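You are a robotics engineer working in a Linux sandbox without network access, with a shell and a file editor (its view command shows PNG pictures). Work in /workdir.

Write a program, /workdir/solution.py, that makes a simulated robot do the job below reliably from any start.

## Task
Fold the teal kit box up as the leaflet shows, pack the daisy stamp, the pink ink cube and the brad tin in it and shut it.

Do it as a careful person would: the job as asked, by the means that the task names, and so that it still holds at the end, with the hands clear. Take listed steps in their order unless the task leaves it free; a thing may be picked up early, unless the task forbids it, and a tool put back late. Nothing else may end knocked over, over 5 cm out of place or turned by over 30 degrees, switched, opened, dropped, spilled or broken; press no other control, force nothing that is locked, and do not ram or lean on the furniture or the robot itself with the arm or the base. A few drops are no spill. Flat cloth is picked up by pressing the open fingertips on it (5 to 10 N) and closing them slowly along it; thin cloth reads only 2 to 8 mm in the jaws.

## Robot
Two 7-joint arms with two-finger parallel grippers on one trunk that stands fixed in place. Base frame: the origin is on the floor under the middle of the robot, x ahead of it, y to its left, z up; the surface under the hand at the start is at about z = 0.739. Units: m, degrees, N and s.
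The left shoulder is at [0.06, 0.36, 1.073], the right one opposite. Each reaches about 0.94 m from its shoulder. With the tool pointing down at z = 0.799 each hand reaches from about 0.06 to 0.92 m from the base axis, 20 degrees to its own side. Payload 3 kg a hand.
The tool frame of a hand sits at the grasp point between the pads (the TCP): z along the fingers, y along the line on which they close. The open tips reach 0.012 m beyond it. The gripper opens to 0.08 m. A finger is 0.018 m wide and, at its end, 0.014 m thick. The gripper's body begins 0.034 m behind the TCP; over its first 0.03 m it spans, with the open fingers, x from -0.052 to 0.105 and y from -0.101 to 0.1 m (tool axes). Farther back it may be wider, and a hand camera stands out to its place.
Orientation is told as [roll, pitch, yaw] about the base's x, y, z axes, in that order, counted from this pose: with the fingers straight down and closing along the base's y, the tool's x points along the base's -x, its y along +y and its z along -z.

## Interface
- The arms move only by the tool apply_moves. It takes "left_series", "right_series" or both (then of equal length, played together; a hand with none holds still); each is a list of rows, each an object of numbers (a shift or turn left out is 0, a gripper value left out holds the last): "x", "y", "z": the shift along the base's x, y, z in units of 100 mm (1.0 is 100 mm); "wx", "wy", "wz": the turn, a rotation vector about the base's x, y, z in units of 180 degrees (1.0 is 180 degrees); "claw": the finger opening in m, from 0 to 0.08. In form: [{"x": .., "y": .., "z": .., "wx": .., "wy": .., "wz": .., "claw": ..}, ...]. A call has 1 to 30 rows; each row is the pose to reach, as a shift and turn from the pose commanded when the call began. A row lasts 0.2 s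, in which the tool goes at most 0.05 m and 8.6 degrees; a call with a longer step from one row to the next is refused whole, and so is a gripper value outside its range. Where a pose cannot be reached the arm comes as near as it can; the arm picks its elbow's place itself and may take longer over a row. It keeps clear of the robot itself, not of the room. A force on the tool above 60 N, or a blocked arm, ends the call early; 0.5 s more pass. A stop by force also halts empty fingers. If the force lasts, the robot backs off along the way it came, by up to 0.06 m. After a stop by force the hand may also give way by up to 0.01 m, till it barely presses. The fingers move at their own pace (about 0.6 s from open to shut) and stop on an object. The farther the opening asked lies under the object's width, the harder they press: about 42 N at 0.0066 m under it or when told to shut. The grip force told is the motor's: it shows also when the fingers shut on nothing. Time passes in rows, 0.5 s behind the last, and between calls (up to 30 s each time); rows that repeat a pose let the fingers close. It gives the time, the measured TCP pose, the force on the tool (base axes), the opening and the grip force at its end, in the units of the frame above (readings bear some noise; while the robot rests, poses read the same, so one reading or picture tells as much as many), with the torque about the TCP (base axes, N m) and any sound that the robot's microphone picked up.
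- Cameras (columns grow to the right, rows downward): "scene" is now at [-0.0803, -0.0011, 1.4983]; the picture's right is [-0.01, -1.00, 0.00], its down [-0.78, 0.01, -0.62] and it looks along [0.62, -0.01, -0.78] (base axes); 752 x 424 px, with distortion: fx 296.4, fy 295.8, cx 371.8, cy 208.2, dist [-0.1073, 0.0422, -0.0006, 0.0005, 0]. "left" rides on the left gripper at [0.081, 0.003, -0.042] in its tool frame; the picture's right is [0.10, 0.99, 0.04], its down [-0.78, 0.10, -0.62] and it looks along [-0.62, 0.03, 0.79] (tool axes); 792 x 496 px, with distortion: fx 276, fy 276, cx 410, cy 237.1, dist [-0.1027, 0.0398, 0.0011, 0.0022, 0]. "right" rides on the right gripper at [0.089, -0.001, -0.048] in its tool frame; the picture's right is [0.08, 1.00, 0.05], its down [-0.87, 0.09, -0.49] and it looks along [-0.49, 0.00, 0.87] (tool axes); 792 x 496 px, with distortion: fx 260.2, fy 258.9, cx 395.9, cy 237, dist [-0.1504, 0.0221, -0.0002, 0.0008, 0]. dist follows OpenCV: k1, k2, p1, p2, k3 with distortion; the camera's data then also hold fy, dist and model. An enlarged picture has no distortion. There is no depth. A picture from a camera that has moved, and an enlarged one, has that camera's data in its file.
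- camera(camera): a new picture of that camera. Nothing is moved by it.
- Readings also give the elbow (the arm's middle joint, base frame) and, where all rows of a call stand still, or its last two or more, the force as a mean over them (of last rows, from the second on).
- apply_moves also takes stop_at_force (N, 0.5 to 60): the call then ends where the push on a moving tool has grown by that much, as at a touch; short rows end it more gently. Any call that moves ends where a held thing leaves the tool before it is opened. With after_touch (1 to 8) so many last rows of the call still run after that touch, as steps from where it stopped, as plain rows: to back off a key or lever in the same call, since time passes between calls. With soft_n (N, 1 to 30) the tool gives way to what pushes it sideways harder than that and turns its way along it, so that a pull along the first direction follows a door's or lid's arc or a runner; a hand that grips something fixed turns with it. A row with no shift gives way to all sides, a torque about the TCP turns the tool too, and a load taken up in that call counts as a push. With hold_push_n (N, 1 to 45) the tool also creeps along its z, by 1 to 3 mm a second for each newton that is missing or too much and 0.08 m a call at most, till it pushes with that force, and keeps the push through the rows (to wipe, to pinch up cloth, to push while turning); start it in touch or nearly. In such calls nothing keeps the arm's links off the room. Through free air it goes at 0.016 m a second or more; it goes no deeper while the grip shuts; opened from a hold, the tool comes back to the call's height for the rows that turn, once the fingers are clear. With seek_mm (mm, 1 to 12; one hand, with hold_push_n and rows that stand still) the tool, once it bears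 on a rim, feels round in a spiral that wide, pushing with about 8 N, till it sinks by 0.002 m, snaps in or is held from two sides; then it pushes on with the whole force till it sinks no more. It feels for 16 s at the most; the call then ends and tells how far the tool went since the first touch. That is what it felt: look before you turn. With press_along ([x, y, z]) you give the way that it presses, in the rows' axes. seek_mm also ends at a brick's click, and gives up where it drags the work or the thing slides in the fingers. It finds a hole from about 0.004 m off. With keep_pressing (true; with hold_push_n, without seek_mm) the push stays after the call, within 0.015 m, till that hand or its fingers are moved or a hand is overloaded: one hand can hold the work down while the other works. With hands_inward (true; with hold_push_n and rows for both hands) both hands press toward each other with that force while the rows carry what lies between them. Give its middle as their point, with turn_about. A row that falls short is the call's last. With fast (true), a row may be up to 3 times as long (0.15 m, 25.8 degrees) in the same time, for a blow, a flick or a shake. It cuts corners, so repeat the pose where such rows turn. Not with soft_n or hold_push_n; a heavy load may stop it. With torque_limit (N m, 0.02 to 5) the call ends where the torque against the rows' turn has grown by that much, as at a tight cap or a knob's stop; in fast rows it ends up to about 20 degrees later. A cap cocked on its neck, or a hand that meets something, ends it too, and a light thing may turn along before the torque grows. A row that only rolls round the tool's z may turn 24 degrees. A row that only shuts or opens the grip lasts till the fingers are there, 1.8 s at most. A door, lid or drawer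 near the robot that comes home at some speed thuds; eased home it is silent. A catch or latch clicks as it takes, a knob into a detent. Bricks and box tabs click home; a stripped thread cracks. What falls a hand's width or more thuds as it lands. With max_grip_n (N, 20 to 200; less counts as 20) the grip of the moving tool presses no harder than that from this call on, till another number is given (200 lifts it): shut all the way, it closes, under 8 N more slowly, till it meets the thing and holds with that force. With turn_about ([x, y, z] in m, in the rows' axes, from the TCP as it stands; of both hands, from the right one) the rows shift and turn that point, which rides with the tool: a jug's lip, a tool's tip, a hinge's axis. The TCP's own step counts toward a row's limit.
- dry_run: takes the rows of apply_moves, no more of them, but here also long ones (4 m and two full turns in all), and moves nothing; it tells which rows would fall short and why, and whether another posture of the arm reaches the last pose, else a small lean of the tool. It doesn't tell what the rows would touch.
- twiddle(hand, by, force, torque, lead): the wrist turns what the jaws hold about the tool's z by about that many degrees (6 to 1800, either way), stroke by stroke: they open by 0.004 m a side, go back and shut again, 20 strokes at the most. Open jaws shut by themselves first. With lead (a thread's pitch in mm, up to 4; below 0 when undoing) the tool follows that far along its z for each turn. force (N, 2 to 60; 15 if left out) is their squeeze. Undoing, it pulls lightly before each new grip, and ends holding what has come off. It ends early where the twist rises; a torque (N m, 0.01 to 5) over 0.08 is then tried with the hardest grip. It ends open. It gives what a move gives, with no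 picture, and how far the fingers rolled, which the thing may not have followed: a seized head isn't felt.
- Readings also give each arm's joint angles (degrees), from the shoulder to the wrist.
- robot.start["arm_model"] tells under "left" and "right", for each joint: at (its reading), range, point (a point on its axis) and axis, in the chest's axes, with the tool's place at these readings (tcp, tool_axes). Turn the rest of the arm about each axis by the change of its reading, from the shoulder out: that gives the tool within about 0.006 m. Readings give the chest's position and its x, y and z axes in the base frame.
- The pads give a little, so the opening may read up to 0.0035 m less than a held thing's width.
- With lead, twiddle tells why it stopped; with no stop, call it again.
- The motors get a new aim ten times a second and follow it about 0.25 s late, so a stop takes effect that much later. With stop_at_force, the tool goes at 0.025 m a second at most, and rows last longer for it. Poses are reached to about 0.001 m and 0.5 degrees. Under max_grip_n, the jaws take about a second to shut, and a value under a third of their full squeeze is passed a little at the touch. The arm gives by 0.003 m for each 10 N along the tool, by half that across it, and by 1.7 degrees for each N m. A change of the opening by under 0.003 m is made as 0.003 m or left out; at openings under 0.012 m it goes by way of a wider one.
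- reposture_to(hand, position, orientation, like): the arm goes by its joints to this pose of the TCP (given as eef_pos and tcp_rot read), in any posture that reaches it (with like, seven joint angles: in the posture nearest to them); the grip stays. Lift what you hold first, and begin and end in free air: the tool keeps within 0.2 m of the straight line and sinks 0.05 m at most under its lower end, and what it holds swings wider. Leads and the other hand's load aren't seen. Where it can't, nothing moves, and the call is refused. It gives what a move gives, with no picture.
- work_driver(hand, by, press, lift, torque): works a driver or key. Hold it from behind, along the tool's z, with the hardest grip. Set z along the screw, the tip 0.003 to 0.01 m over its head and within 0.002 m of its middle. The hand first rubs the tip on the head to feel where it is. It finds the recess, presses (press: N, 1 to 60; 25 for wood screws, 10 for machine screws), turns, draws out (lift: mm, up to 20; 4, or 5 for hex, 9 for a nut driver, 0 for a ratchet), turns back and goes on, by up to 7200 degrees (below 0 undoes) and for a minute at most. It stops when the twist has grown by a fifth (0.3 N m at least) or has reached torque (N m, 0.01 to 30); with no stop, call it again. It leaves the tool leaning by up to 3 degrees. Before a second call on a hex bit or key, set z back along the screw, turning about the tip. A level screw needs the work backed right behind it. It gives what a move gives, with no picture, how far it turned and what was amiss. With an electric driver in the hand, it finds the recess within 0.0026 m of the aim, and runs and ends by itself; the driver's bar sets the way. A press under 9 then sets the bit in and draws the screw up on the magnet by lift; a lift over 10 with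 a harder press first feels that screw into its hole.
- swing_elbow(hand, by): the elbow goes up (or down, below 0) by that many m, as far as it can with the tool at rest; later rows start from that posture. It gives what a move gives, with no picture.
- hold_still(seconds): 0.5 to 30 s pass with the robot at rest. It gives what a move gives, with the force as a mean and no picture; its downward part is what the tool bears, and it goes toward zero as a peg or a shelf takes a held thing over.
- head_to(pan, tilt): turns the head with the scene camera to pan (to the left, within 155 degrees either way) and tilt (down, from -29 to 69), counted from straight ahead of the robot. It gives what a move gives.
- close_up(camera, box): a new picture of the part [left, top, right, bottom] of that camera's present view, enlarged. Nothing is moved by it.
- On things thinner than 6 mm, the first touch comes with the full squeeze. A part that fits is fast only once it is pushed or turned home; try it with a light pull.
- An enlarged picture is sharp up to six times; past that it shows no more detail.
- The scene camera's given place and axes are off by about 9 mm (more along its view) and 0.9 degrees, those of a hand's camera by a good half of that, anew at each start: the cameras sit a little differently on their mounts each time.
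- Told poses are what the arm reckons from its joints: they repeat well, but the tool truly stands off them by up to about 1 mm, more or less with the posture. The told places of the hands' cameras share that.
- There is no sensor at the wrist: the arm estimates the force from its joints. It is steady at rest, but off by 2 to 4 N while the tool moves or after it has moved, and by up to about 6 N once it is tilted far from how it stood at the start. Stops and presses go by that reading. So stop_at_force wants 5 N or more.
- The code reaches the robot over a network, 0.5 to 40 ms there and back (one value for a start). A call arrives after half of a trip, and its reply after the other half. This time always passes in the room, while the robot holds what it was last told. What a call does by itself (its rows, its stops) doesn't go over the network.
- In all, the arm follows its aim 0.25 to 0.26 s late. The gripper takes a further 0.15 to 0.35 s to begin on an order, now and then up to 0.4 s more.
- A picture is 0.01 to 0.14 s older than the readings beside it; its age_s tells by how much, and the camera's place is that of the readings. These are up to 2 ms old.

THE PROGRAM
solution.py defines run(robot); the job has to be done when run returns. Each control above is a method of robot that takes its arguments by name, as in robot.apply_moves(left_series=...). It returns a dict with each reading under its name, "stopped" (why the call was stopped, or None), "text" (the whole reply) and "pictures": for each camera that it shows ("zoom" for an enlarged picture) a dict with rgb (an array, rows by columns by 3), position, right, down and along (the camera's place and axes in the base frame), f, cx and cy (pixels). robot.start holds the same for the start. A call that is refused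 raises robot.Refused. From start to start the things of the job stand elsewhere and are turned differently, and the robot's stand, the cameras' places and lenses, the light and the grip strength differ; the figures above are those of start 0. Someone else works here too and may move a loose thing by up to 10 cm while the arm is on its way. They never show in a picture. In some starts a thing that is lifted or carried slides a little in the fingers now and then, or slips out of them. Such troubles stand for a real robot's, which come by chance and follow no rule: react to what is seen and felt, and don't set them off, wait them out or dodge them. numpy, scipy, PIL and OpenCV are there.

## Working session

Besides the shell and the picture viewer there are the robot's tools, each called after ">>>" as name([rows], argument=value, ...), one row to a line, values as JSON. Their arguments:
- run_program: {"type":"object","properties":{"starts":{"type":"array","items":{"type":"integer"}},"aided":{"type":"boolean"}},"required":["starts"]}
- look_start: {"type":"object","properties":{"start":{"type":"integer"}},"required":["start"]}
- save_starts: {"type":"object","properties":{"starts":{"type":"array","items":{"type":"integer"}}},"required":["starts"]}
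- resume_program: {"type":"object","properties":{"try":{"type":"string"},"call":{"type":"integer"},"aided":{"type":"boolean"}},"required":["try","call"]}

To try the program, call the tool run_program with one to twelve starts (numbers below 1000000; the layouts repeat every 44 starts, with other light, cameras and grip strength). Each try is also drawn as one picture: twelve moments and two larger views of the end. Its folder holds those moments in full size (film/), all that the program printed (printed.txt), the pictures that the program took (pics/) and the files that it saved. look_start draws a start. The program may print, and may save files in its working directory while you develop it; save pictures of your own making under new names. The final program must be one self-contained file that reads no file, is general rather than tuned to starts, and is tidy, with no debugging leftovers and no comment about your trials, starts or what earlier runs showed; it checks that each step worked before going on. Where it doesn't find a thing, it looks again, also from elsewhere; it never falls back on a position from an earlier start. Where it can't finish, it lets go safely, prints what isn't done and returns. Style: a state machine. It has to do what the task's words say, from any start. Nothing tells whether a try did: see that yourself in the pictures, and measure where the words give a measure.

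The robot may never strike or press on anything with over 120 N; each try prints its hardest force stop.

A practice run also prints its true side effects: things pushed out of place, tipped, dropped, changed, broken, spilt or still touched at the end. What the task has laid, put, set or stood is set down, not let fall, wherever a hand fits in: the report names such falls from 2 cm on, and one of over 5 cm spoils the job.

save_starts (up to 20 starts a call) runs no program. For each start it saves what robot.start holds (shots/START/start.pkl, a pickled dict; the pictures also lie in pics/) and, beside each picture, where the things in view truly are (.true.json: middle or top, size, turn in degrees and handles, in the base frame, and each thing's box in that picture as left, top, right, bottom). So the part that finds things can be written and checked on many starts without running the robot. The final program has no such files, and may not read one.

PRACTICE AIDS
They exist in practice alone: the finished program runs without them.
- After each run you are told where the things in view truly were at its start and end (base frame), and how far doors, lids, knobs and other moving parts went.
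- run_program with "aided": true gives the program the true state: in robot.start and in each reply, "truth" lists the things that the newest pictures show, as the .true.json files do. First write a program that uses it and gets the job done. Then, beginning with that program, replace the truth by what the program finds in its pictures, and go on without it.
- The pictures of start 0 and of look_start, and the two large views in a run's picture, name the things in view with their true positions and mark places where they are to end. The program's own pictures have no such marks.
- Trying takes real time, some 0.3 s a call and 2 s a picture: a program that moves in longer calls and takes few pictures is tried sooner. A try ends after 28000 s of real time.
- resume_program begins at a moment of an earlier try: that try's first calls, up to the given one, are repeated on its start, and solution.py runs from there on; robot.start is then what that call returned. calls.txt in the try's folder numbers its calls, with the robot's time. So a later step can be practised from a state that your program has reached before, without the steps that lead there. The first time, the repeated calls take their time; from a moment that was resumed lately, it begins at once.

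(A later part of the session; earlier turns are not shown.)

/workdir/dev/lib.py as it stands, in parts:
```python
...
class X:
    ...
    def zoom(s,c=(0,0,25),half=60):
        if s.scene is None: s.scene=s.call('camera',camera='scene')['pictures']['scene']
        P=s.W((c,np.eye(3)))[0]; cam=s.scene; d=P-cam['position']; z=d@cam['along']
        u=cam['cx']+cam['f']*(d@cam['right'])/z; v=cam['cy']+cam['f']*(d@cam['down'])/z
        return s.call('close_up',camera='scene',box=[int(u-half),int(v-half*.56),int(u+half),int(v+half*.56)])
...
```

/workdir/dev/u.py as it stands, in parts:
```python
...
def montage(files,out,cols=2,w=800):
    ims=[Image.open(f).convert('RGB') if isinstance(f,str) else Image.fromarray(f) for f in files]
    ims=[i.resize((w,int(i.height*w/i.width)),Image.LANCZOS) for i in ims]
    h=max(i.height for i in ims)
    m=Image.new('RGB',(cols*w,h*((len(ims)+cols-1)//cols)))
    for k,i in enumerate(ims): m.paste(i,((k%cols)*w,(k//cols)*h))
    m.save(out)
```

```bash
cd /workdir && ls && cat mk.sh lg.sh && wc -l dev/*.py
```

```text
__pycache__
dev
lg.sh
mk.sh
pics
runs
shots
solution.py
start0
#!/bin/bash
cd /workdir; (python3 - <<F
import json,glob
st=None
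if "$2":
    for l in open(glob.glob('runs/$2_*')[0]+'/state.jsonl'):
        d=json.loads(l)
        if d['n']==int("$3"): st=d
    assert st
print('STATE=',st)
F
cat dev/lib.py $1) > solution.py; python3 -m py_compile solution.py && python3 -c "
import ast,builtins,sys
src=open('solution.py').read(); t=ast.parse(src)
d={n.id for n in ast.walk(t) if isinstance(n,ast.Name) and not isinstance(n.ctx,ast.Load)}|{n.name for n in ast.walk(t) if isinstance(n,(ast.FunctionDef,ast.ClassDef,ast.ExceptHandler))}|{n.arg for n in ast.walk(t) if isinstance(n,ast.arg)}|{(a.asname or a.name) for n in ast.walk(t) if isinstance(n,(ast.Import,ast.ImportFrom)) for a in n.names}|set(dir(builtins))
u={n.id for n in ast.walk(t) if isinstance(n,ast.Name)}-d
if u: print('UNDEFINED',u)
"
#!/bin/bash
cd /workdir; for d in $(ls -d runs/* | tail -${1:-1}); do echo $d; cat $d/log.txt; done; date
    9 dev/cl.py
   19 dev/e1.py
   31 dev/e2.py
   18 dev/e3.py
   19 dev/e4.py
   24 dev/e5.py
   21 dev/e6.py
  119 dev/lib.py
   14 dev/m.py
   95 dev/mock.py
  109 dev/steps.py
   19 dev/u.py
  497 total
```

```bash
cd /workdir && cat dev/lib.py && cat dev/steps.py && cat dev/m.py
```

```text
import numpy as np, json, time
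from scipy.spatial.transform import Rotation as Rot
R0=np.diag([-1.,1,-1])
def rz(a): return Rot.from_euler('z',a,degrees=True).as_matrix()
def ry(a): return Rot.from_euler('y',a,degrees=True).as_matrix()
def rx(a): return Rot.from_euler('x',a,degrees=True).as_matrix()
def rpy(o): return Rot.from_euler('xyz',o,degrees=True).as_matrix()@R0
def torpy(R): return Rot.from_matrix(R@R0).as_euler('xyz',degrees=True)
def rv(R): return Rot.from_matrix(R).as_rotvec()
def sind(a): return np.sin(np.radians(a))
def cosd(a): return np.cos(np.radians(a))
SH={'right side':'RS','left side':'LS','right front ear':'RFE','left front ear':'LFE','right back ear':'RBE','left back ear':'LBE','front wall':'FW','wall top':'WT','inner wall':'IW','back wall':'BW','lid':'LID','right lid wing':'RW','left lid wing':'LW','lid flap':'FL'}
class Stop(Exception): pass
class X:
    """poses are (p in mm in the box frame with z from the table, R in the box frame)"""
    def __init__(s,robot,frame=None):
        s.r=robot; s.last=robot.start; s.T={}; s.cmd={}; s.n=0; s.take(robot.start); s.sync('left'); s.sync('right')
        s.limit=20; s.A={}; s.bx=''; s.moved=[]
        s.scene=robot.start.get('pictures',{}).get('scene')
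        if STATE:
            s.o=np.array(STATE['o']); s.B=np.array(STATE['B']); s.n=STATE['n']
            if 'cmd' in STATE: s.cmd={h:(np.array(p),np.array(R)) for h,(p,R) in STATE['cmd'].items()}
        elif frame: s.o=np.array(frame[0]); s.B=rz(frame[1])
        else: s.setframe()
    def setframe(s):
        b=s.T['teal kit box']; s.o=np.array(b['centre'])-[0,0,.0015]; s.B=rz(b['yaw'])
    def take(s,r):
        if 'clock' in r: s.last=r
        s.seen=set()
        for t in r.get('truth') or []: s.T[t['name']]=t; s.seen.add(t['name'])
        return r
    def call(s,name,**k):
        s.dump(); s.n+=1
        return s.take(getattr(s.r,name)(**k))
    def dump(s): open('state.jsonl','a').write(json.dumps(dict(n=s.n,o=s.o.tolist(),B=s.B.tolist(),cmd={h:(p.tolist(),R.tolist()) for h,(p,R) in s.cmd.items()},q={h:s.last[h+'_joint angles'] for h in s.cmd}))+'\n')
    def sync(s,h): s.cmd[h]=(np.array(s.last[h+'_eef_pos']),rpy(s.last[h+'_tcp_rot']))
    def W(s,pose): return (s.o+s.B@np.asarray(pose[0],float)/1000, s.B@pose[1])
    def at(s,h): return s.B.T@(np.array(s.last[h+'_eef_pos'])-s.o)*1000
    def cm(s,h): return (s.B.T@(s.cmd[h][0]-s.o)*1000, s.B.T@s.cmd[h][1])
    def F(s,h): return s.B.T@np.array(s.last.get(h+'_mean force',s.last[h+'_ft_force']))
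    def log(s,tag='',full=False):
        a=' '.join(f"{v}={s.T['teal kit box '+k]['now']:.0f}" for k,v in SH.items() if 'teal kit box '+k in s.seen and abs(s.T['teal kit box '+k]['now'])>1.6)
        s.dump(); b=s.T.get('teal kit box',{'centre':s.o}); d=s.B.T@(np.array(b['centre'])-s.o)*1000
        f=lambda v:'('+','.join(f'{x:.1f}' for x in v)+')'
        snd=[l for l in s.last['text'].split('\n') if any(w in l for w in ('sound','hear','short','click','thud'))]
        bx=f"box({d[0]:.0f},{d[1]:.0f},{d[2]:.0f}) y{b['yaw']:.0f} t{b['tilt']}" if 'teal kit box' in s.seen else ''
        g=lambda v:'('+','.join(f'{x:.0f}' for x in v)+')'
        hs=' '.join(f"{h[0].upper()}{f(s.at(h))} F{g(s.F(h))}" for h in (s.cmd if full else s.moved))
        if bx==s.bx: bx=''
        else: s.bx=bx
        A=dict(w.split('=') for w in a.split()); A.update({v:'0' for k,v in SH.items() if 'teal kit box '+k in s.seen and v not in A})
        if not full: a=' '.join(f'{k}={v}' for k,v in A.items() if s.A.get(k,'0')!=v)
        s.A.update(A)
        line=f"#{s.n} {tag} {hs} | {a} {bx} {(s.last['stopped'] or '')[:90]} {snd or ''}"
        open('log.txt','a').write(line+'\n')
        if np.linalg.norm(d)>s.limit and tag!='STOP': raise Stop()
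    def say(s,*a): open('log.txt','a').write(' '.join(str(x) for x in a)+'\n')
    def move(s,left=None,right=None,step=40,turn=8,lc=None,rc=None,ok=False,keep=False,**k):
        old={h:s.cm(h) for h in s.cmd}
        way={h:([w] if isinstance(w,tuple) else w) for h,w in (('left',left),('right',right)) if w is not None}
        claw={'left':lc,'right':rc}
        for h in claw:
            if h in way and not keep: s.sync(h)
            if claw[h] is not None and h not in way: way[h]=[s.cm(h)]
        s.moved=list(way)
        N=max(len(w) for w in way.values())
        way={h:[s.cmd[h]]+[s.W(p) for p in w+[w[-1]]*(N-len(w))] for h,w in way.items()}
        rows={h:[] for h in way}
        for i in range(N):
            n=1
            for w in way.values():
                n=max(n,int(np.ceil(np.linalg.norm(w[i+1][0]-w[i][0])*1000/step-1e-6)),int(np.ceil(np.degrees(np.linalg.norm(rv(w[i+1][1]@w[i][1].T)))/turn-1e-6)))
            for h,w in way.items():
                v=rv(w[i+1][1]@w[i][1].T)
                for j in range(1,n+1): rows[h].append((w[i][0]+(w[i+1][0]-w[i][0])*j/n,Rot.from_rotvec(v*j/n).as_matrix()@w[i][1]))
        M=len(next(iter(rows.values())))
        a=0
        while a<M:
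            kw={}
            for h in rows:
                p0,Q=s.cmd[h]; L=[]
                for p,R in rows[h][a:a+30]:
                    d=(p-p0)*10; w=rv(R@Q.T)/np.pi
                    row=dict(zip(('x','y','z','wx','wy','wz'),map(float,[*d,*w])))
                    if claw[h] is not None: row['claw']=claw[h]/1000
                    L.append(row)
                kw[h+'_series']=L
            r=s.call('apply_moves',**kw,**k)
            if 'short by' in r['text'] and not r['stopped']: r['stopped']='short'
            if r['stopped']:
                for h in rows: s.sync(h)
                if 'left the tool' in r['stopped']:
                    a+=int(r['stopped'].split('row ')[1].split()[0]); a=min(a,M-1); s.say('left the tool')
                    return s.move(**{h:[(s.B.T@(p-s.o)*1000,s.B.T@R) for p,R in rows[h][a:]] for h in rows},step=step,turn=turn,ok=ok,**k)
                if not ok: s.log('STOP',True); raise Stop()
                return r
            for h in rows: s.cmd[h]=rows[h][a:a+30][-1]
            a+=30
        return r
    def rel(s,h,d,**k):
        p,R=s.cm(h); return s.move(**{h:(p+np.array(d),R)},**k)
    def repo(s,h,pose,like=None):
        p,R=s.W(pose); k={'like':list(map(float,like))} if like is not None else {}
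        r=s.call('reposture_to',hand=h,position=p.tolist(),orientation=torpy(R).tolist(),**k); s.cmd[h]=(p,R); return r
    def zoom(s,c=(0,0,25),half=60):
        if s.scene is None: s.scene=s.call('camera',camera='scene')['pictures']['scene']
        P=s.W((c,np.eye(3)))[0]; cam=s.scene; d=P-cam['position']; z=d@cam['along']
        u=cam['cx']+cam['f']*(d@cam['right'])/z; v=cam['cy']+cam['f']*(d@cam['down'])/z
        return s.call('close_up',camera='scene',box=[int(u-half),int(v-half*.56),int(u+half),int(v+half*.56)])
def tool(camdir,tilt=0,roll=0):
    """camera toward azimuth camdir (box frame); tilt>0 leans the hand away from the camera side (camera rises)"""
    return rz(camdir)@ry(-tilt)@rx(roll)@np.diag([1.,-1,-1])
def P(pt,R,off=(0,0,12)):
    """pose that puts the tool point off at pt"""
    return (np.array(pt,float)-R@np.array(off,float),R)
def run(robot):
    x=X(robot)
    try: main(x)
    except Stop: x.call('camera',camera='left'); x.call('camera',camera='right')
HN={1:'right',-1:'left'}
CL={'left':'lc','right':'rc'}
def back_pose(pt,out,tilt,cam):
    """closed fingers; the back of one faces against azimuth out; the hand leans toward out"""
    R=rz(out)@ry(tilt)@rz(-out)@tool(cam)
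    k=-1 if (R@[0,1,0])@[cosd(out),sind(out),0]>0 else 1
    return P(pt,R,(0,k*14,12))
def tip_pose(pt,R,toward):
    """centre of the rounded tip corner (r=4) that leads toward the given direction"""
    return P(pt,R,(4.75*np.sign(R[:,0]@toward),0,8))
def reframe(x):
    if 'teal kit box' in x.seen:
        b=x.T['teal kit box']; x.o[:2]=b['centre'][:2]; x.B=rz(b['yaw'])
def lift_side(x,sg):
    h,o=HN[sg],HN[-sg]; out=90-90*sg
    RH=tool(out+180,-10); hx=-sg*32
    def lp(d,z,t=0): return back_pose((sg*d,0,z),out,t,-90)
    x.move(**{h:lp(143,75),o:P((-sg*100,0,75),RH),CL[h]:0,CL[o]:60}); x.move(**{o:P((hx,0,75),RH)})
    x.move(**{h:lp(143,5),o:P((hx,0,8),RH)},step=30)
    x.move(**{h:lp(143,.3),o:P((hx,0,-6),RH)},step=4)
    def ap(a,r): return lp(86.5+r*cosd(a)+1.2*sind(a),r*sind(a)-1.2*cosd(a)+1.5,np.interp(a,[0,25,70],[0,4,22]))
    x.move(**{h:[lp(137,.3),lp(133,.3),lp(130,.3)]+[ap(a,np.interp(a,[0,40,60],[42.5,41,38])) for a in [*range(0,60,5),*range(60,101,8)]]}); x.log('lifted')
    RP=tool(out,-12)
    def on(a,r=38): return tip_pose((sg*(86.5+r*cosd(a)+5.5*sind(a)),0,1.5+r*sind(a)-5.5*cosd(a)),RP,(-sg,0,0))
    x.move(**{h:[ap(a,38) for a in (85,70,55)]+[lp(140,35,15),tip_pose((sg*142,0,28),RP,(-sg,0,0))]}); x.log('let go')
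    x.move(**{h:[tip_pose((sg*122,0,26),RP,(-sg,0,0))]+[on(a) for a in range(54,127,8)]}); x.log('up',True)
    x.move(**{h:[on(a) for a in range(128,141,2)]},stop_at_force=8,ok=True); x.log('over')
    x.call('hold_still',seconds=8); x.log('held')
    x.move(**{h:[on(a) for a in range(125,60,-12)]+[tip_pose((sg*125,0,75),RP,(-sg,0,0))]})
    x.move(**{o:P((hx,0,75),RH)}); x.log('side',True)
def hold(x,h,pt,R,claw,force=22,z=3):
    x.move(**{h:P((pt[0],pt[1],z+3),R),CL[h]:claw},step=30)
    x.call('apply_moves',**{h+'_series':[{}]*3},hold_push_n=force,keep_pressing=True,press_along=[0,0,-1]); x.moved=[h]; x.log('hold'); reframe(x)
def ear(x,h,sx,sy,cam,lean=7):
    H=np.array([sx*86.5,sy*68.2,1.5])
    def ep(a,up=0):
        Q=ry(sx*np.interp(a,[0,70,140],[7,5,-4]))@rz(sx*sy*a); return (H+Q@[0,sy*30,38+up],Q@tool(cam))
    x.move(**{h:ep(0,45),CL[h]:36})
    x.move(**{h:ep(0)},step=20)
    x.move(**{CL[h]:6})
    x.move(**{h:[ep(a) for a in np.linspace(0,90,13)[1:]]})
    x.move(**{h:[ep(a) for a in np.linspace(90,143,9)[1:]]}); x.log('ear143')
    x.call('hold_still',seconds=6)
    x.move(**{h:[ep(a) for a in np.linspace(143,84,9)[1:]]})
    x.move(**{CL[h]:30})
    x.move(**{h:ep(84,50)}); x.log('ear done',True)
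def ears(x,sx,sys,hp,RH=None):
    h,o=HN[sx],HN[-sx]; RH=tool(90+90*sx,-15) if RH is None else RH; g=60
    x.move(**{h:P((sx*130,sys[0]*60,85),tool(90-90*sx)),o:P((*hp,85),RH),CL[o]:g})
    hold(x,o,hp,RH,g)
    for sy in sys:
        ear(x,h,sx,sy,90-90*sx-sx*sy*90)
        x.move(**{h:P((sx*130,sy*60,85),tool(90-90*sx))}); reframe(x)
    x.move(**{o:P((*hp,85),RH)})
    x.log('ears',True); reframe(x)
def chain(f,t,r,off=1.5):
    d=lambda a:np.array([0,-cosd(a),sind(a)])
    return np.array([0,-71.6,1.5])+49.1*d(f)+6.7*d(f+t/2)+r*d(f+t)+off*d(f+t-90)
G=34; X0=-47
def fp(pt,t=0,l=0,X0=X0):
    R=rx(t)@tool(180,-l); return P(np.add(pt,(X0,0,0)),R,(5*(l>0),(G/2+14)*np.sign(R[1,1]),12))
def front(x):
    RH=tool(0,-15)
    f0=lambda y,z:fp((0,y,z))
    x.move(left=f0(-186,85),right=P((20,195,85),RH),lc=G,rc=80)
    hold(x,'right',(20,195),RH,80,28)
    x.move(left=f0(-186,5),step=30); x.move(left=f0(-186,.3),step=4)
    def arc(f,r): return fp(chain(f,min(20,2*f),r,1.2),f/8)
    x.move(left=[f0(y,.3) for y in (-180,-176,-172.5)]+[arc(f,42) for f in np.linspace(0,30,13)]+[arc(30,42)]*5); x.log('f30')
    x.move(left=[arc(22,45),arc(15,50),arc(12,56),f0(-188,25),f0(-188,8)]); x.log('let go')
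    x.move(left=[f0(-176,8)]+[fp(chain(f,min(25,2*f),np.interp(f,[0,40],[42,36])),3) for f in range(4,41,4)]); x.log('f40')
    x.move(left=[fp(chain(f,25+(f-40)/2,36),3) for f in range(45,91,5)],keep=True); x.log('f90')
    x.move(left=[fp(chain(90,t,37),(t-50)/3,(t-50)/3) for t in range(55,96,5)],keep=True); x.log('flat')
    if x.F('left')[2]<4: raise Stop()
def pull(x):
    RH=tool(90,-12)
    x.rel('right',(0,0,80)); x.move(right=P((0,110,85),RH)); reframe(x); x.log('free',True)
    x.move(right=P((0,72,70),RH),rc=80); hold(x,'right',(0,72),RH,80,15,z=54)
    for g in (74,68):
        x.call('apply_moves',right_series=[{'claw':g/1000}]*6,hold_push_n=18,keep_pressing=True,press_along=[0,0,-1]); x.log(f'pull{g}',True)
    x.call('camera',camera='right')
def roll(x):
    R=rx(15)@tool(180,-15); off=(5,-G/2*np.sign(R[1,1]),12)
    for z in (36,31,26,20,14):
        x.move(left=P((X0,-74,z),R,off),step=2,keep=True); x.log(f'z{z}')
        if x.F('left')[2]>25: raise Stop()
    x.move(right=[P((0,80,90),tool(90,-12)),P((120,150,120),tool(45))]); x.log('away',True)
    x.move(left=P((X0,-74+G/2,18),tool(180)),step=3,turn=4); x.log('upright')
    x.call('camera',camera='left')
    for g in (26,20,15):
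        x.move(left=P((X0,-73.5+g/2,18),tool(180)),lc=g,step=1); x.log(f'g{g}'); x.say(x.last['left_finger_gap'],x.last['left_grip_force'])
    x.move(left=P((X0,-68.3,18),tool(180)),lc=8,step=1); x.log('shut'); x.say(x.last['left_finger_gap'],x.last['left_grip_force'])
    x.rel('left',(0,0,-5),step=2,stop_at_force=20,ok=True); x.log('press')
    x.call('camera',camera='left')
    x.move(lc=30); x.log('open',True)
def crease(x,h,c,out,L,cam):
    """c: point on the hinge, out: azimuth of the flat panel, L: its width; lifts it to 100 degrees in two goes"""
    u=np.array([cosd(out),sind(out),0]); c=np.array([c[0],c[1],0.]); Z=np.array([0,0,1.])
    def lp(d,z,t=0): return back_pose(c+d*u+z*Z,out,t,cam)
    def ap(a,r): return lp(r*cosd(a)+1.2*sind(a),r*sind(a)-1.2*cosd(a)+1.5,np.interp(a,[0,25,70],[0,3,15]))
    x.move(**{h:[lp(L+7,75),lp(L+7,5)],CL[h]:0},step=30)
    x.move(**{h:lp(L+7,.3)},step=4)
    x.move(**{h:[lp(L+1,.3),lp(L-3,.3)]+[ap(a,L-8.5) for a in range(0,61,5)]+[ap(60,L-8.5)]*5}); x.log('lifted')
    RP=tool(out,-12)
    def tp(d,z): return tip_pose(c+d*u+z*Z,RP,-u)
    def on(a,r=L-11): return tp(r*cosd(a)+5.5*sind(a),1.5+r*sind(a)-5.5*cosd(a))
    x.move(**{h:[ap(48,L-6),ap(36,L-2),ap(28,L+4),lp(L+10,16),tp(L+10,16),tp(L+10,7)]}); x.log('let go')
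    x.move(**{h:[tp(L+3,7),tp(L-3,7.5)]+[on(a) for a in range(30,127,8)]}); x.log('up')
    return on,tp
def main(x):
    reframe(x)
    r=x.call('apply_moves',left_series=[{}]*10,hold_push_n=22); x.log('home',True); x.say(r['text'][:250])
    x.rel('left',(0,0,70)); x.log('up',True); reframe(x)
    RH=tool(180,-10)
    x.move(left=P((-35,200,85),RH),right=P((150,200,85),tool(0)),lc=60); hold(x,'left',(-35,200),RH,60,25)
    on,tp=crease(x,'right',(81.8,200),0,40.4,-90)
    x.move(left=[P((-35,200,30),RH),P((-110,200,85),RH)]); x.log('away',True)
    for A in (140,150,160,168):
        x.move(right=[on(a) for a in np.linspace(100,130,5)]) if A>140 else 0
        r=x.move(right=[on(a) for a in np.linspace(130,A,8)],stop_at_force=12,ok=True); x.log(f'over{A}')
        x.call('hold_still',seconds=8); x.log('held')
        x.move(right=[on(a) for a in np.linspace(A if not r['stopped'] else 130,70,12)]); x.log('rel')
        if r['stopped']: break
```

```bash
cd /workdir && cat dev/mock.py dev/u.py dev/cl.py && cat runs/027*/log.txt && ls runs runs/027*/ runs/027*/pics runs/027*/film start0/pics shots/17 shots/17/pics
```

```text
"""offline stand-in: follows rows by IK, reports clearances and joint margins"""
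import sys,pickle,json,glob,os,runpy,numpy as np
from scipy.spatial.transform import Rotation as Rot
R0=np.diag([-1.,1,-1])
def rod(a,t):
    K=np.array([[0,-a[2],a[1]],[a[2],0,-a[0]],[-a[1],a[0],0]]); return np.eye(3)+np.sin(t)*K+(1-np.cos(t))*K@K
class Arm:
    def __init__(s,m,chest):
        s.at=np.radians(m['at']); s.rng=np.radians(m['range']); s.pt=np.array(m['point'])+chest; s.ax=np.array(m['axis']); s.ax/=np.linalg.norm(s.ax,axis=1)[:,None]
        s.tcp=np.array(m['tcp'])+chest; s.R=Rot.from_matrix(np.array(m['tool_axes']).T).as_matrix()
    def fk(s,q):
        R=np.eye(3);t=np.zeros(3);P=[];A=[]
        for i in range(7):
            P.append(R@s.pt[i]+t);A.append(R@s.ax[i]); Q=rod(s.ax[i],q[i]-s.at[i]); t=t+R@(s.pt[i]-Q@s.pt[i]); R=R@Q
        return R@s.tcp+t,R@s.R,np.array(P),np.array(A)
    def ik(s,q,p,R,n=12):
        q=q.copy(); mid=s.rng.mean(1); half=(s.rng[:,1]-s.rng[:,0])/2
        for i in range(n):
            p1,R1,P,A=s.fk(q); e=np.r_[p-p1,.3*Rot.from_matrix(R@R1.T).as_rotvec()]
            J=np.r_[np.cross(A,p1-P).T,.3*A.T]; Ji=J.T@np.linalg.inv(J@J.T+1e-4*np.eye(6))
            u=(q-mid)/half; g=-.3*u**7; g[2]-=.02*q[2]
            d=Ji@e+((np.eye(7)-Ji@J)@g if i<n-4 else 0); q=np.clip(q+d*min(1,.4/np.abs(d).max()),s.rng[:,0],s.rng[:,1])
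        return q,np.linalg.norm(e)*1000
def boxes(g):
    g=g*500
    return {'body':((0,0,-64),(19,101,30)),'cam':((92,0,-54),(15,14,17)),'blk':((-41,0,-56),(11,21,19)),'brk':((55,0,-78),(27,5,14)),
      'f1':((0,g+7,3),(8.75,7,9)),'f2':((0,-g-7,3),(8.75,7,9)),'g1':((0,g+13,-24),(10.5,13,10)),'g2':((0,-g-13,-24),(10.5,13,10))}
def bpts(c,h):
    ax=[np.linspace(-v,v,int(v/5)+2) for v in h]; G=np.stack(np.meshgrid(*ax),-1).reshape(-1,3)
    return G[(np.abs(np.abs(G)-h)<1e-6).sum(1)>=2]+c
def shape(arm,q,g):
    p,R,P,A=arm.fk(q); p=p*1000;P=P*1000; S=[]
    for n,(c,h) in boxes(g).items(): S.append((n,bpts(np.array(c),np.array(h))@R.T+p,0))
    seg=lambda a,b:np.linspace(a,b,10)
    S+=[('l7',seg(p-R[:,2]*125,p-R[:,2]*250),47),('l6',seg(P[5],p-R[:,2]*207),52),('fore',seg(P[5],P[5]-(P[5]-P[3])@A[4]*A[4]),58),('up',seg(P[1],P[3]),70)]
    a5=A[5]*arm.side
    S.append(('l5',seg(P[5]+a5*80,P[5]+a5*70-.4*((P[5]-P[3])@A[4])*A[4]),45))
    return S,p,R,g
def clear(a,b):
    best=(1e9,'')
    for (S,_,_,_),(T,p,R,g),fl in ((a,b,0),(b,a,1)):
        for n,pts,r in S:
            L=(pts-p)@R
            for m,(c,h) in boxes(g).items():
                d=np.abs(L-c)-h; d=(np.linalg.norm(np.maximum(d,0),axis=1)+np.minimum(d.max(1),0)).min()-r
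                best=min(best,(d,f'{m}/{n}' if fl else f'{n}/{m}'))
            if r and not fl:
                for m,qs,r2 in T:
                    if r2: best=min(best,(np.linalg.norm(pts[:,None]-qs,axis=2).min()-r-r2,f'{n}/{m}'))
    return best
class Mock:
    class Refused(Exception): pass
    def __init__(s,st,state=None,verbose=True):
        d=pickle.load(open(f'/workdir/shots/{st}/start.pkl','rb')); s.d=d; s.T={}; s.verbose=verbose; s.rep=[]
        for c in ('scene','left','right'):
            for t in json.load(open(f'/workdir/shots/{st}/pics/000_{c}.true.json'))['things']: s.T[t['name']]=t
        s.arm={h:Arm(d['arm_model'][h],np.array(d['chest position'])) for h in ('left','right')}
        s.arm['left'].side=-1; s.arm['right'].side=1
        s.q={h:s.arm[h].at.copy() for h in s.arm}; s.g={h:.08 for h in s.arm}; s.n=0; s.t=0
        s.cmd={h:s.arm[h].fk(s.q[h])[:2] for h in s.arm}
        if state:
            s.n=state['n']; s.q={h:np.radians(v) for h,v in state['q'].items()}; s.cmd={h:(np.array(p),np.array(R)) for h,(p,R) in state['cmd'].items()}
        s.z=s.T['teal kit box']['centre'][2]*1000-1.5
        s.start={**d,**s.read(),'pictures':d['pictures']}
    def read(s):
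        r={'stopped':None,'text':'','clock':s.t,'truth':list(s.T.values()),'pictures':{}}
        for h in s.arm:
            p,R=s.cmd[h]
            r.update({h+'_eef_pos':p.tolist(),h+'_tcp_rot':Rot.from_matrix(R@R0).as_euler('xyz',degrees=True).tolist(),h+'_ft_force':[0,0,0],h+'_torque':[0,0,0],h+'_finger_gap':s.g[h],h+'_grip_force':0,h+'_joint angles':np.degrees(s.q[h]).tolist()})
        return r
    def play(s,rows):
        s.n+=1; best=(1e9,''); low=(1e9,''); mar=(1e9,''); err=0
        for row in rows:
            for h,(p,R,g) in row.items():
                s.q[h],e=s.arm[h].ik(s.q[h],p,R); err=max(err,e); s.cmd[h]=(p,R); s.g[h]=s.g[h] if g is None else g
                m=np.degrees(np.minimum(s.q[h]-s.arm[h].rng[:,0],s.arm[h].rng[:,1]-s.q[h])); mar=min(mar,(m.min(),f'{h[0]}J{m.argmin()+1}'))
            sh={h:shape(s.arm[h],s.q[h],s.g[h]) for h in s.arm}
            best=min(best,clear(sh['left'],sh['right']))
            for h in sh:
                for n,pts,r in sh[h][0]:
                    if n not in('f1','f2'): low=min(low,(pts[:,2].min()-r-s.z,h[0]+n))
        s.t+=.2*len(rows)+.5
        s.rep.append((s.n,best,low,mar,err))
        if s.verbose and (best[0]<20 or low[0]<10 or mar[0]<8 or err>1): print(f'#{s.n} clear {best[0]:.0f} {best[1]} low {low[0]:.0f} {low[1]} joint {mar[0]:.0f} {mar[1]} err {err:.0f}',[f'{f.name}:{f.lineno}' for f in __import__('traceback').extract_stack() if 'solution' in f.filename][1:-2])
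        return s.read()
    def apply_moves(s,left_series=None,right_series=None,**k):
        ser={h:v for h,v in (('left',left_series),('right',right_series)) if v}; c0=dict(s.cmd)
        return s.play([{h:(c0[h][0]+np.array([v[i].get(a,0) for a in 'xyz'])/10,Rot.from_rotvec(np.pi*np.array([v[i].get('w'+a,0) for a in 'xyz'])).as_matrix()@c0[h][1],v[i].get('claw')) for h,v in ser.items()} for i in range(len(next(iter(ser.values()))))])
    def hold_still(s,seconds): s.n+=1; s.t+=seconds; return s.read()
    def camera(s,camera): s.n+=1; return {'pictures':{camera:s.d['pictures'][camera]},'stopped':None,'text':''}
    def close_up(s,camera,box): s.n+=1; return {'pictures':{'zoom':s.d['pictures'][camera]},'stopped':None,'text':''}
if __name__=='__main__':
    os.makedirs('/tmp/mock',exist_ok=True); os.chdir('/tmp/mock')
    for f in glob.glob('*'): os.remove(f)
    g=runpy.run_path('/workdir/solution.py'); m=Mock(int(sys.argv[1]),g.get('STATE')); g['run'](m); print('calls',m.n,'time',round(m.t))
import json,numpy as np,cv2,glob,pickle
from PIL import Image
def load(p):
    d=json.load(open(p[:-4]+'.json')); d={k:(np.array(v) if isinstance(v,list) else v) for k,v in d.items()}
    d['rgb']=np.array(Image.open(p).convert('RGB')); return d
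def proj(c,P):
    P=np.asarray(P,float)-c['position']
    z=P@c['along']; x=P@c['right']/z; y=P@c['down']/z
    if 'dist' in c:
        k1,k2,p1,p2,k3=c['dist']; r=x*x+y*y; s=1+k1*r+k2*r*r+k3*r**3
        x,y=x*s+2*p1*x*y+p2*(r+2*x*x),y*s+p1*(r+2*y*y)+2*p2*x*y
    return np.stack([c['cx']+c['f']*x,c['cy']+c.get('fy',c['f'])*y],-1)
def montage(files,out,cols=2,w=800):
    ims=[Image.open(f).convert('RGB') if isinstance(f,str) else Image.fromarray(f) for f in files]
    ims=[i.resize((w,int(i.height*w/i.width)),Image.LANCZOS) for i in ims]
    h=max(i.height for i in ims)
    m=Image.new('RGB',(cols*w,h*((len(ims)+cols-1)//cols)))
    for k,i in enumerate(ims): m.paste(i,((k%cols)*w,(k//cols)*h))
    m.save(out)
import sys; sys.path.insert(0,'dev')
from mock import *
np.set_printoptions(precision=0,suppress=True,linewidth=200)
d=glob.glob(f'runs/{sys.argv[1]}*')[0]; m=Mock(int(d.split('start')[1].split('_')[0])%44); last=None
for st in map(json.loads,open(d+'/state.jsonl')):
    if st['n']==last: continue
    last=st['n']; q={h:np.radians(st['q'][h]) for h in m.arm}
    c=clear(*[shape(m.arm[h],q[h],.03) for h in q])
    if c[0]<int(sys.argv[2]): print(st['n'],np.array(st['q']['left']),np.array(st['q']['right']),'%.0f %s'%c)
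#114 home L(-43.6,-65.7,17.6) F(-2,-4,20) R(139.8,143.7,123.4) F(-1,-1,1) | RS=89 LS=89 LFE=90 RBE=76 LBE=79 FW=90 WT=89 IW=90 box(1,-0,1) y-88 t0  ['heard: click, click']
clock: 238.9
left_eef_pos: [0.4508, 0.0283, 0.7671]
left_tcp_rot: [0.5, -0.4, -88.1]
left_ft_force: [-4.2, 2.0, 21.9]
left_mean force: [-3.96, 1.54, 20.0]
left_torque: [0.1, -0.26, 0.16]
left_finger_gap: 0.0243
left_grip_force: 0.1
left_joint angles:
#115 up L(-44.5,-71.5,81.7) F(1,-1,-1) R(139.8,144.1,123.1) F(-0,1,1) | RS=89 LS=89 LFE=90 RBE=76 LBE=79 FW=89 WT=89 IW=90   
#118 hold L(-35.6,201.1,16.2) F(-2,-5,17) |  box(0,1,1) y-88 t0  
#121 lifted R(121.4,201.8,39.2) F(13,-0,8) | RW=46 box(-4,2,1) y-88 t0  
#122 let go R(131.8,198.2,14.2) F(-1,-1,6) | RW=21 box(-3,1,1) y-88 t0  
#123 up R(77.0,200.3,32.1) F(4,1,1) | RW=126 box(-3,2,1) y-88 t0  
#124 away L(-109.2,195.6,82.4) F(2,-3,-0) R(75.5,200.6,31.3) F(-1,1,-0) | RS=89 LS=89 RBE=76 LBE=79 IW=90 RW=64 box(-13,-2,1) y-82 t0  
#125 over140 R(69.3,199.9,32.2) F(1,-1,0) | RW=63 box(-16,-3,1) y-80 t0  
#126 held R(69.3,199.9,32.2) F(0,-1,0) |    
#127 rel R(103.5,199.6,34.3) F(-0,0,0) |    
#129 over150 R(65.4,199.3,27.4) F(0,1,0) |  box(-18,-3,1) y-80 t0  
#130 held R(65.7,199.4,27.6) F(0,1,0) |    
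#131 rel R(102.5,199.7,34.4) F(0,1,1) |    
#133 over160 R(62.8,199.9,23.2) F(0,-1,0) |  box(-18,-3,1) y-79 t0  
#134 held R(63.0,200.0,23.3) F(0,-1,0) |    
#135 rel R(103.3,200.7,34.8) F(-0,1,-0) |    
#137 over168 R(60.7,199.9,20.2) F(-1,1,-0) |  box(-19,-3,1) y-79 t0  
#138 held R(60.7,199.9,20.4) F(-1,1,-0) |    
#139 rel R(103.2,200.3,33.6) F(1,-1,-0) |    
runs:
003_start0
004_start0
005_start17
006_start17
007_start17
008_start17
009_start17
010_start17
011_start17
012_start17
013_start17
014_start17
015_start17
016_start17
017_start17
018_start17
019_start17
020_start17
021_start17
022_start17
023_start17
024_start17
025_start17
026_start17
027_start17

runs/027_start17/:
calls.txt
film
film.png
log.txt
printed.txt
solution.py
state.jsonl

runs/027_start17/film:
00_209s.png
01_221s.png
02_221s.png
03_235s.png
04_248s.png
05_261s.png
06_261s.png
07_277s.png
08_292s.png
09_309s.png
10_309s.png
11_322s.png

shots/17:
pics
start.pkl

shots/17/pics:
000_left.json
000_left.png
000_left.true.json
000_right.json
000_right.png
000_right.true.json
000_scene.json
000_scene.png
000_scene.true.json

start0/pics:
000_left.json
000_left.png
000_right.json
000_right.png
000_scene.json
000_scene.pngls: cannot access 'runs/027*/pics': No such file or directory
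```

View /workdir/start0/pics/000_scene.png

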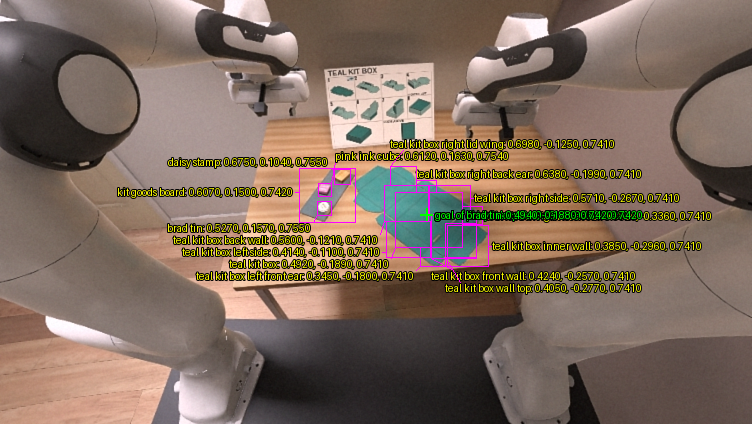

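```bash
cd /workdir && ls runs/003*/pics runs/004*/pics runs/005*/pics dev pics | head -120
```

```text
dev:
cl.py
e1.py
e2.py
e3.py
e4.py
e5.py
e6.py
lib.py
m.py
mock.py
steps.py
u.py

pics:

runs/003_start0/pics:
000_left.json
000_left.png
000_right.json
000_right.png
000_scene.json
000_scene.png
001_zoom.json
001_zoom.png
002_zoom.json
002_zoom.png
003_zoom.json
003_zoom.png
004_zoom.json
004_zoom.png
005_zoom.json
005_zoom.png

runs/004_start0/pics:
000_left.json
000_left.png
000_right.json
000_right.png
000_scene.json
000_scene.png
002_right.json
002_right.png
003_zoom.json
003_zoom.png
005_right.json
005_right.png
006_zoom.json
006_zoom.png
009_right.json
009_right.png
010_zoom.json
010_zoom.png
014_scene.json
014_scene.png
015_zoom.json
015_zoom.png
016_right.json
016_right.png
017_zoom.json
017_zoom.png
023_zoom.json
023_zoom.png
025_zoom.json
025_zoom.png
026_zoom.json
026_zoom.png
030_zoom.json
030_zoom.png
032_zoom.json
032_zoom.png
033_zoom.json
033_zoom.png
037_zoom.json
037_zoom.png
039_zoom.json
039_zoom.png
040_zoom.json
040_zoom.png

runs/005_start17/pics:
000_left.json
000_left.png
000_right.json
000_right.png
000_scene.json
000_scene.png
027_zoom.json
027_zoom.png
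042_zoom.json
042_zoom.png
057_zoom.json
057_zoom.png
```

View /workdir/runs/027_start17/film.png

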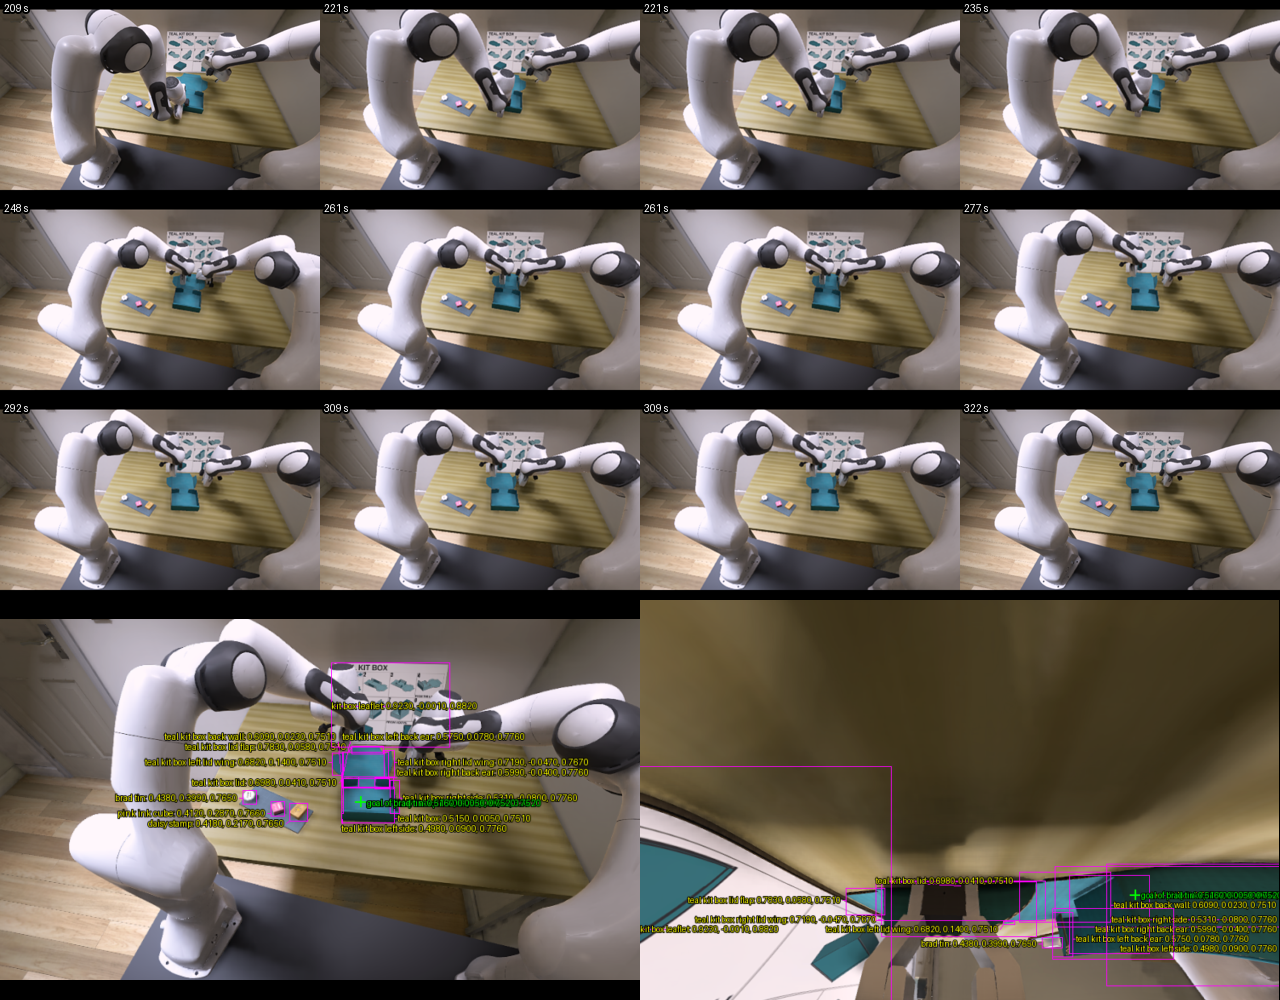

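```bash
cd /workdir && python3 -c "
import sys; sys.path.insert(0,'dev')
from u import *
montage(sorted(glob.glob('runs/003*/pics/*zoom.png')),'/tmp/a.png',2,800)
"
```

```text
(no output)
```

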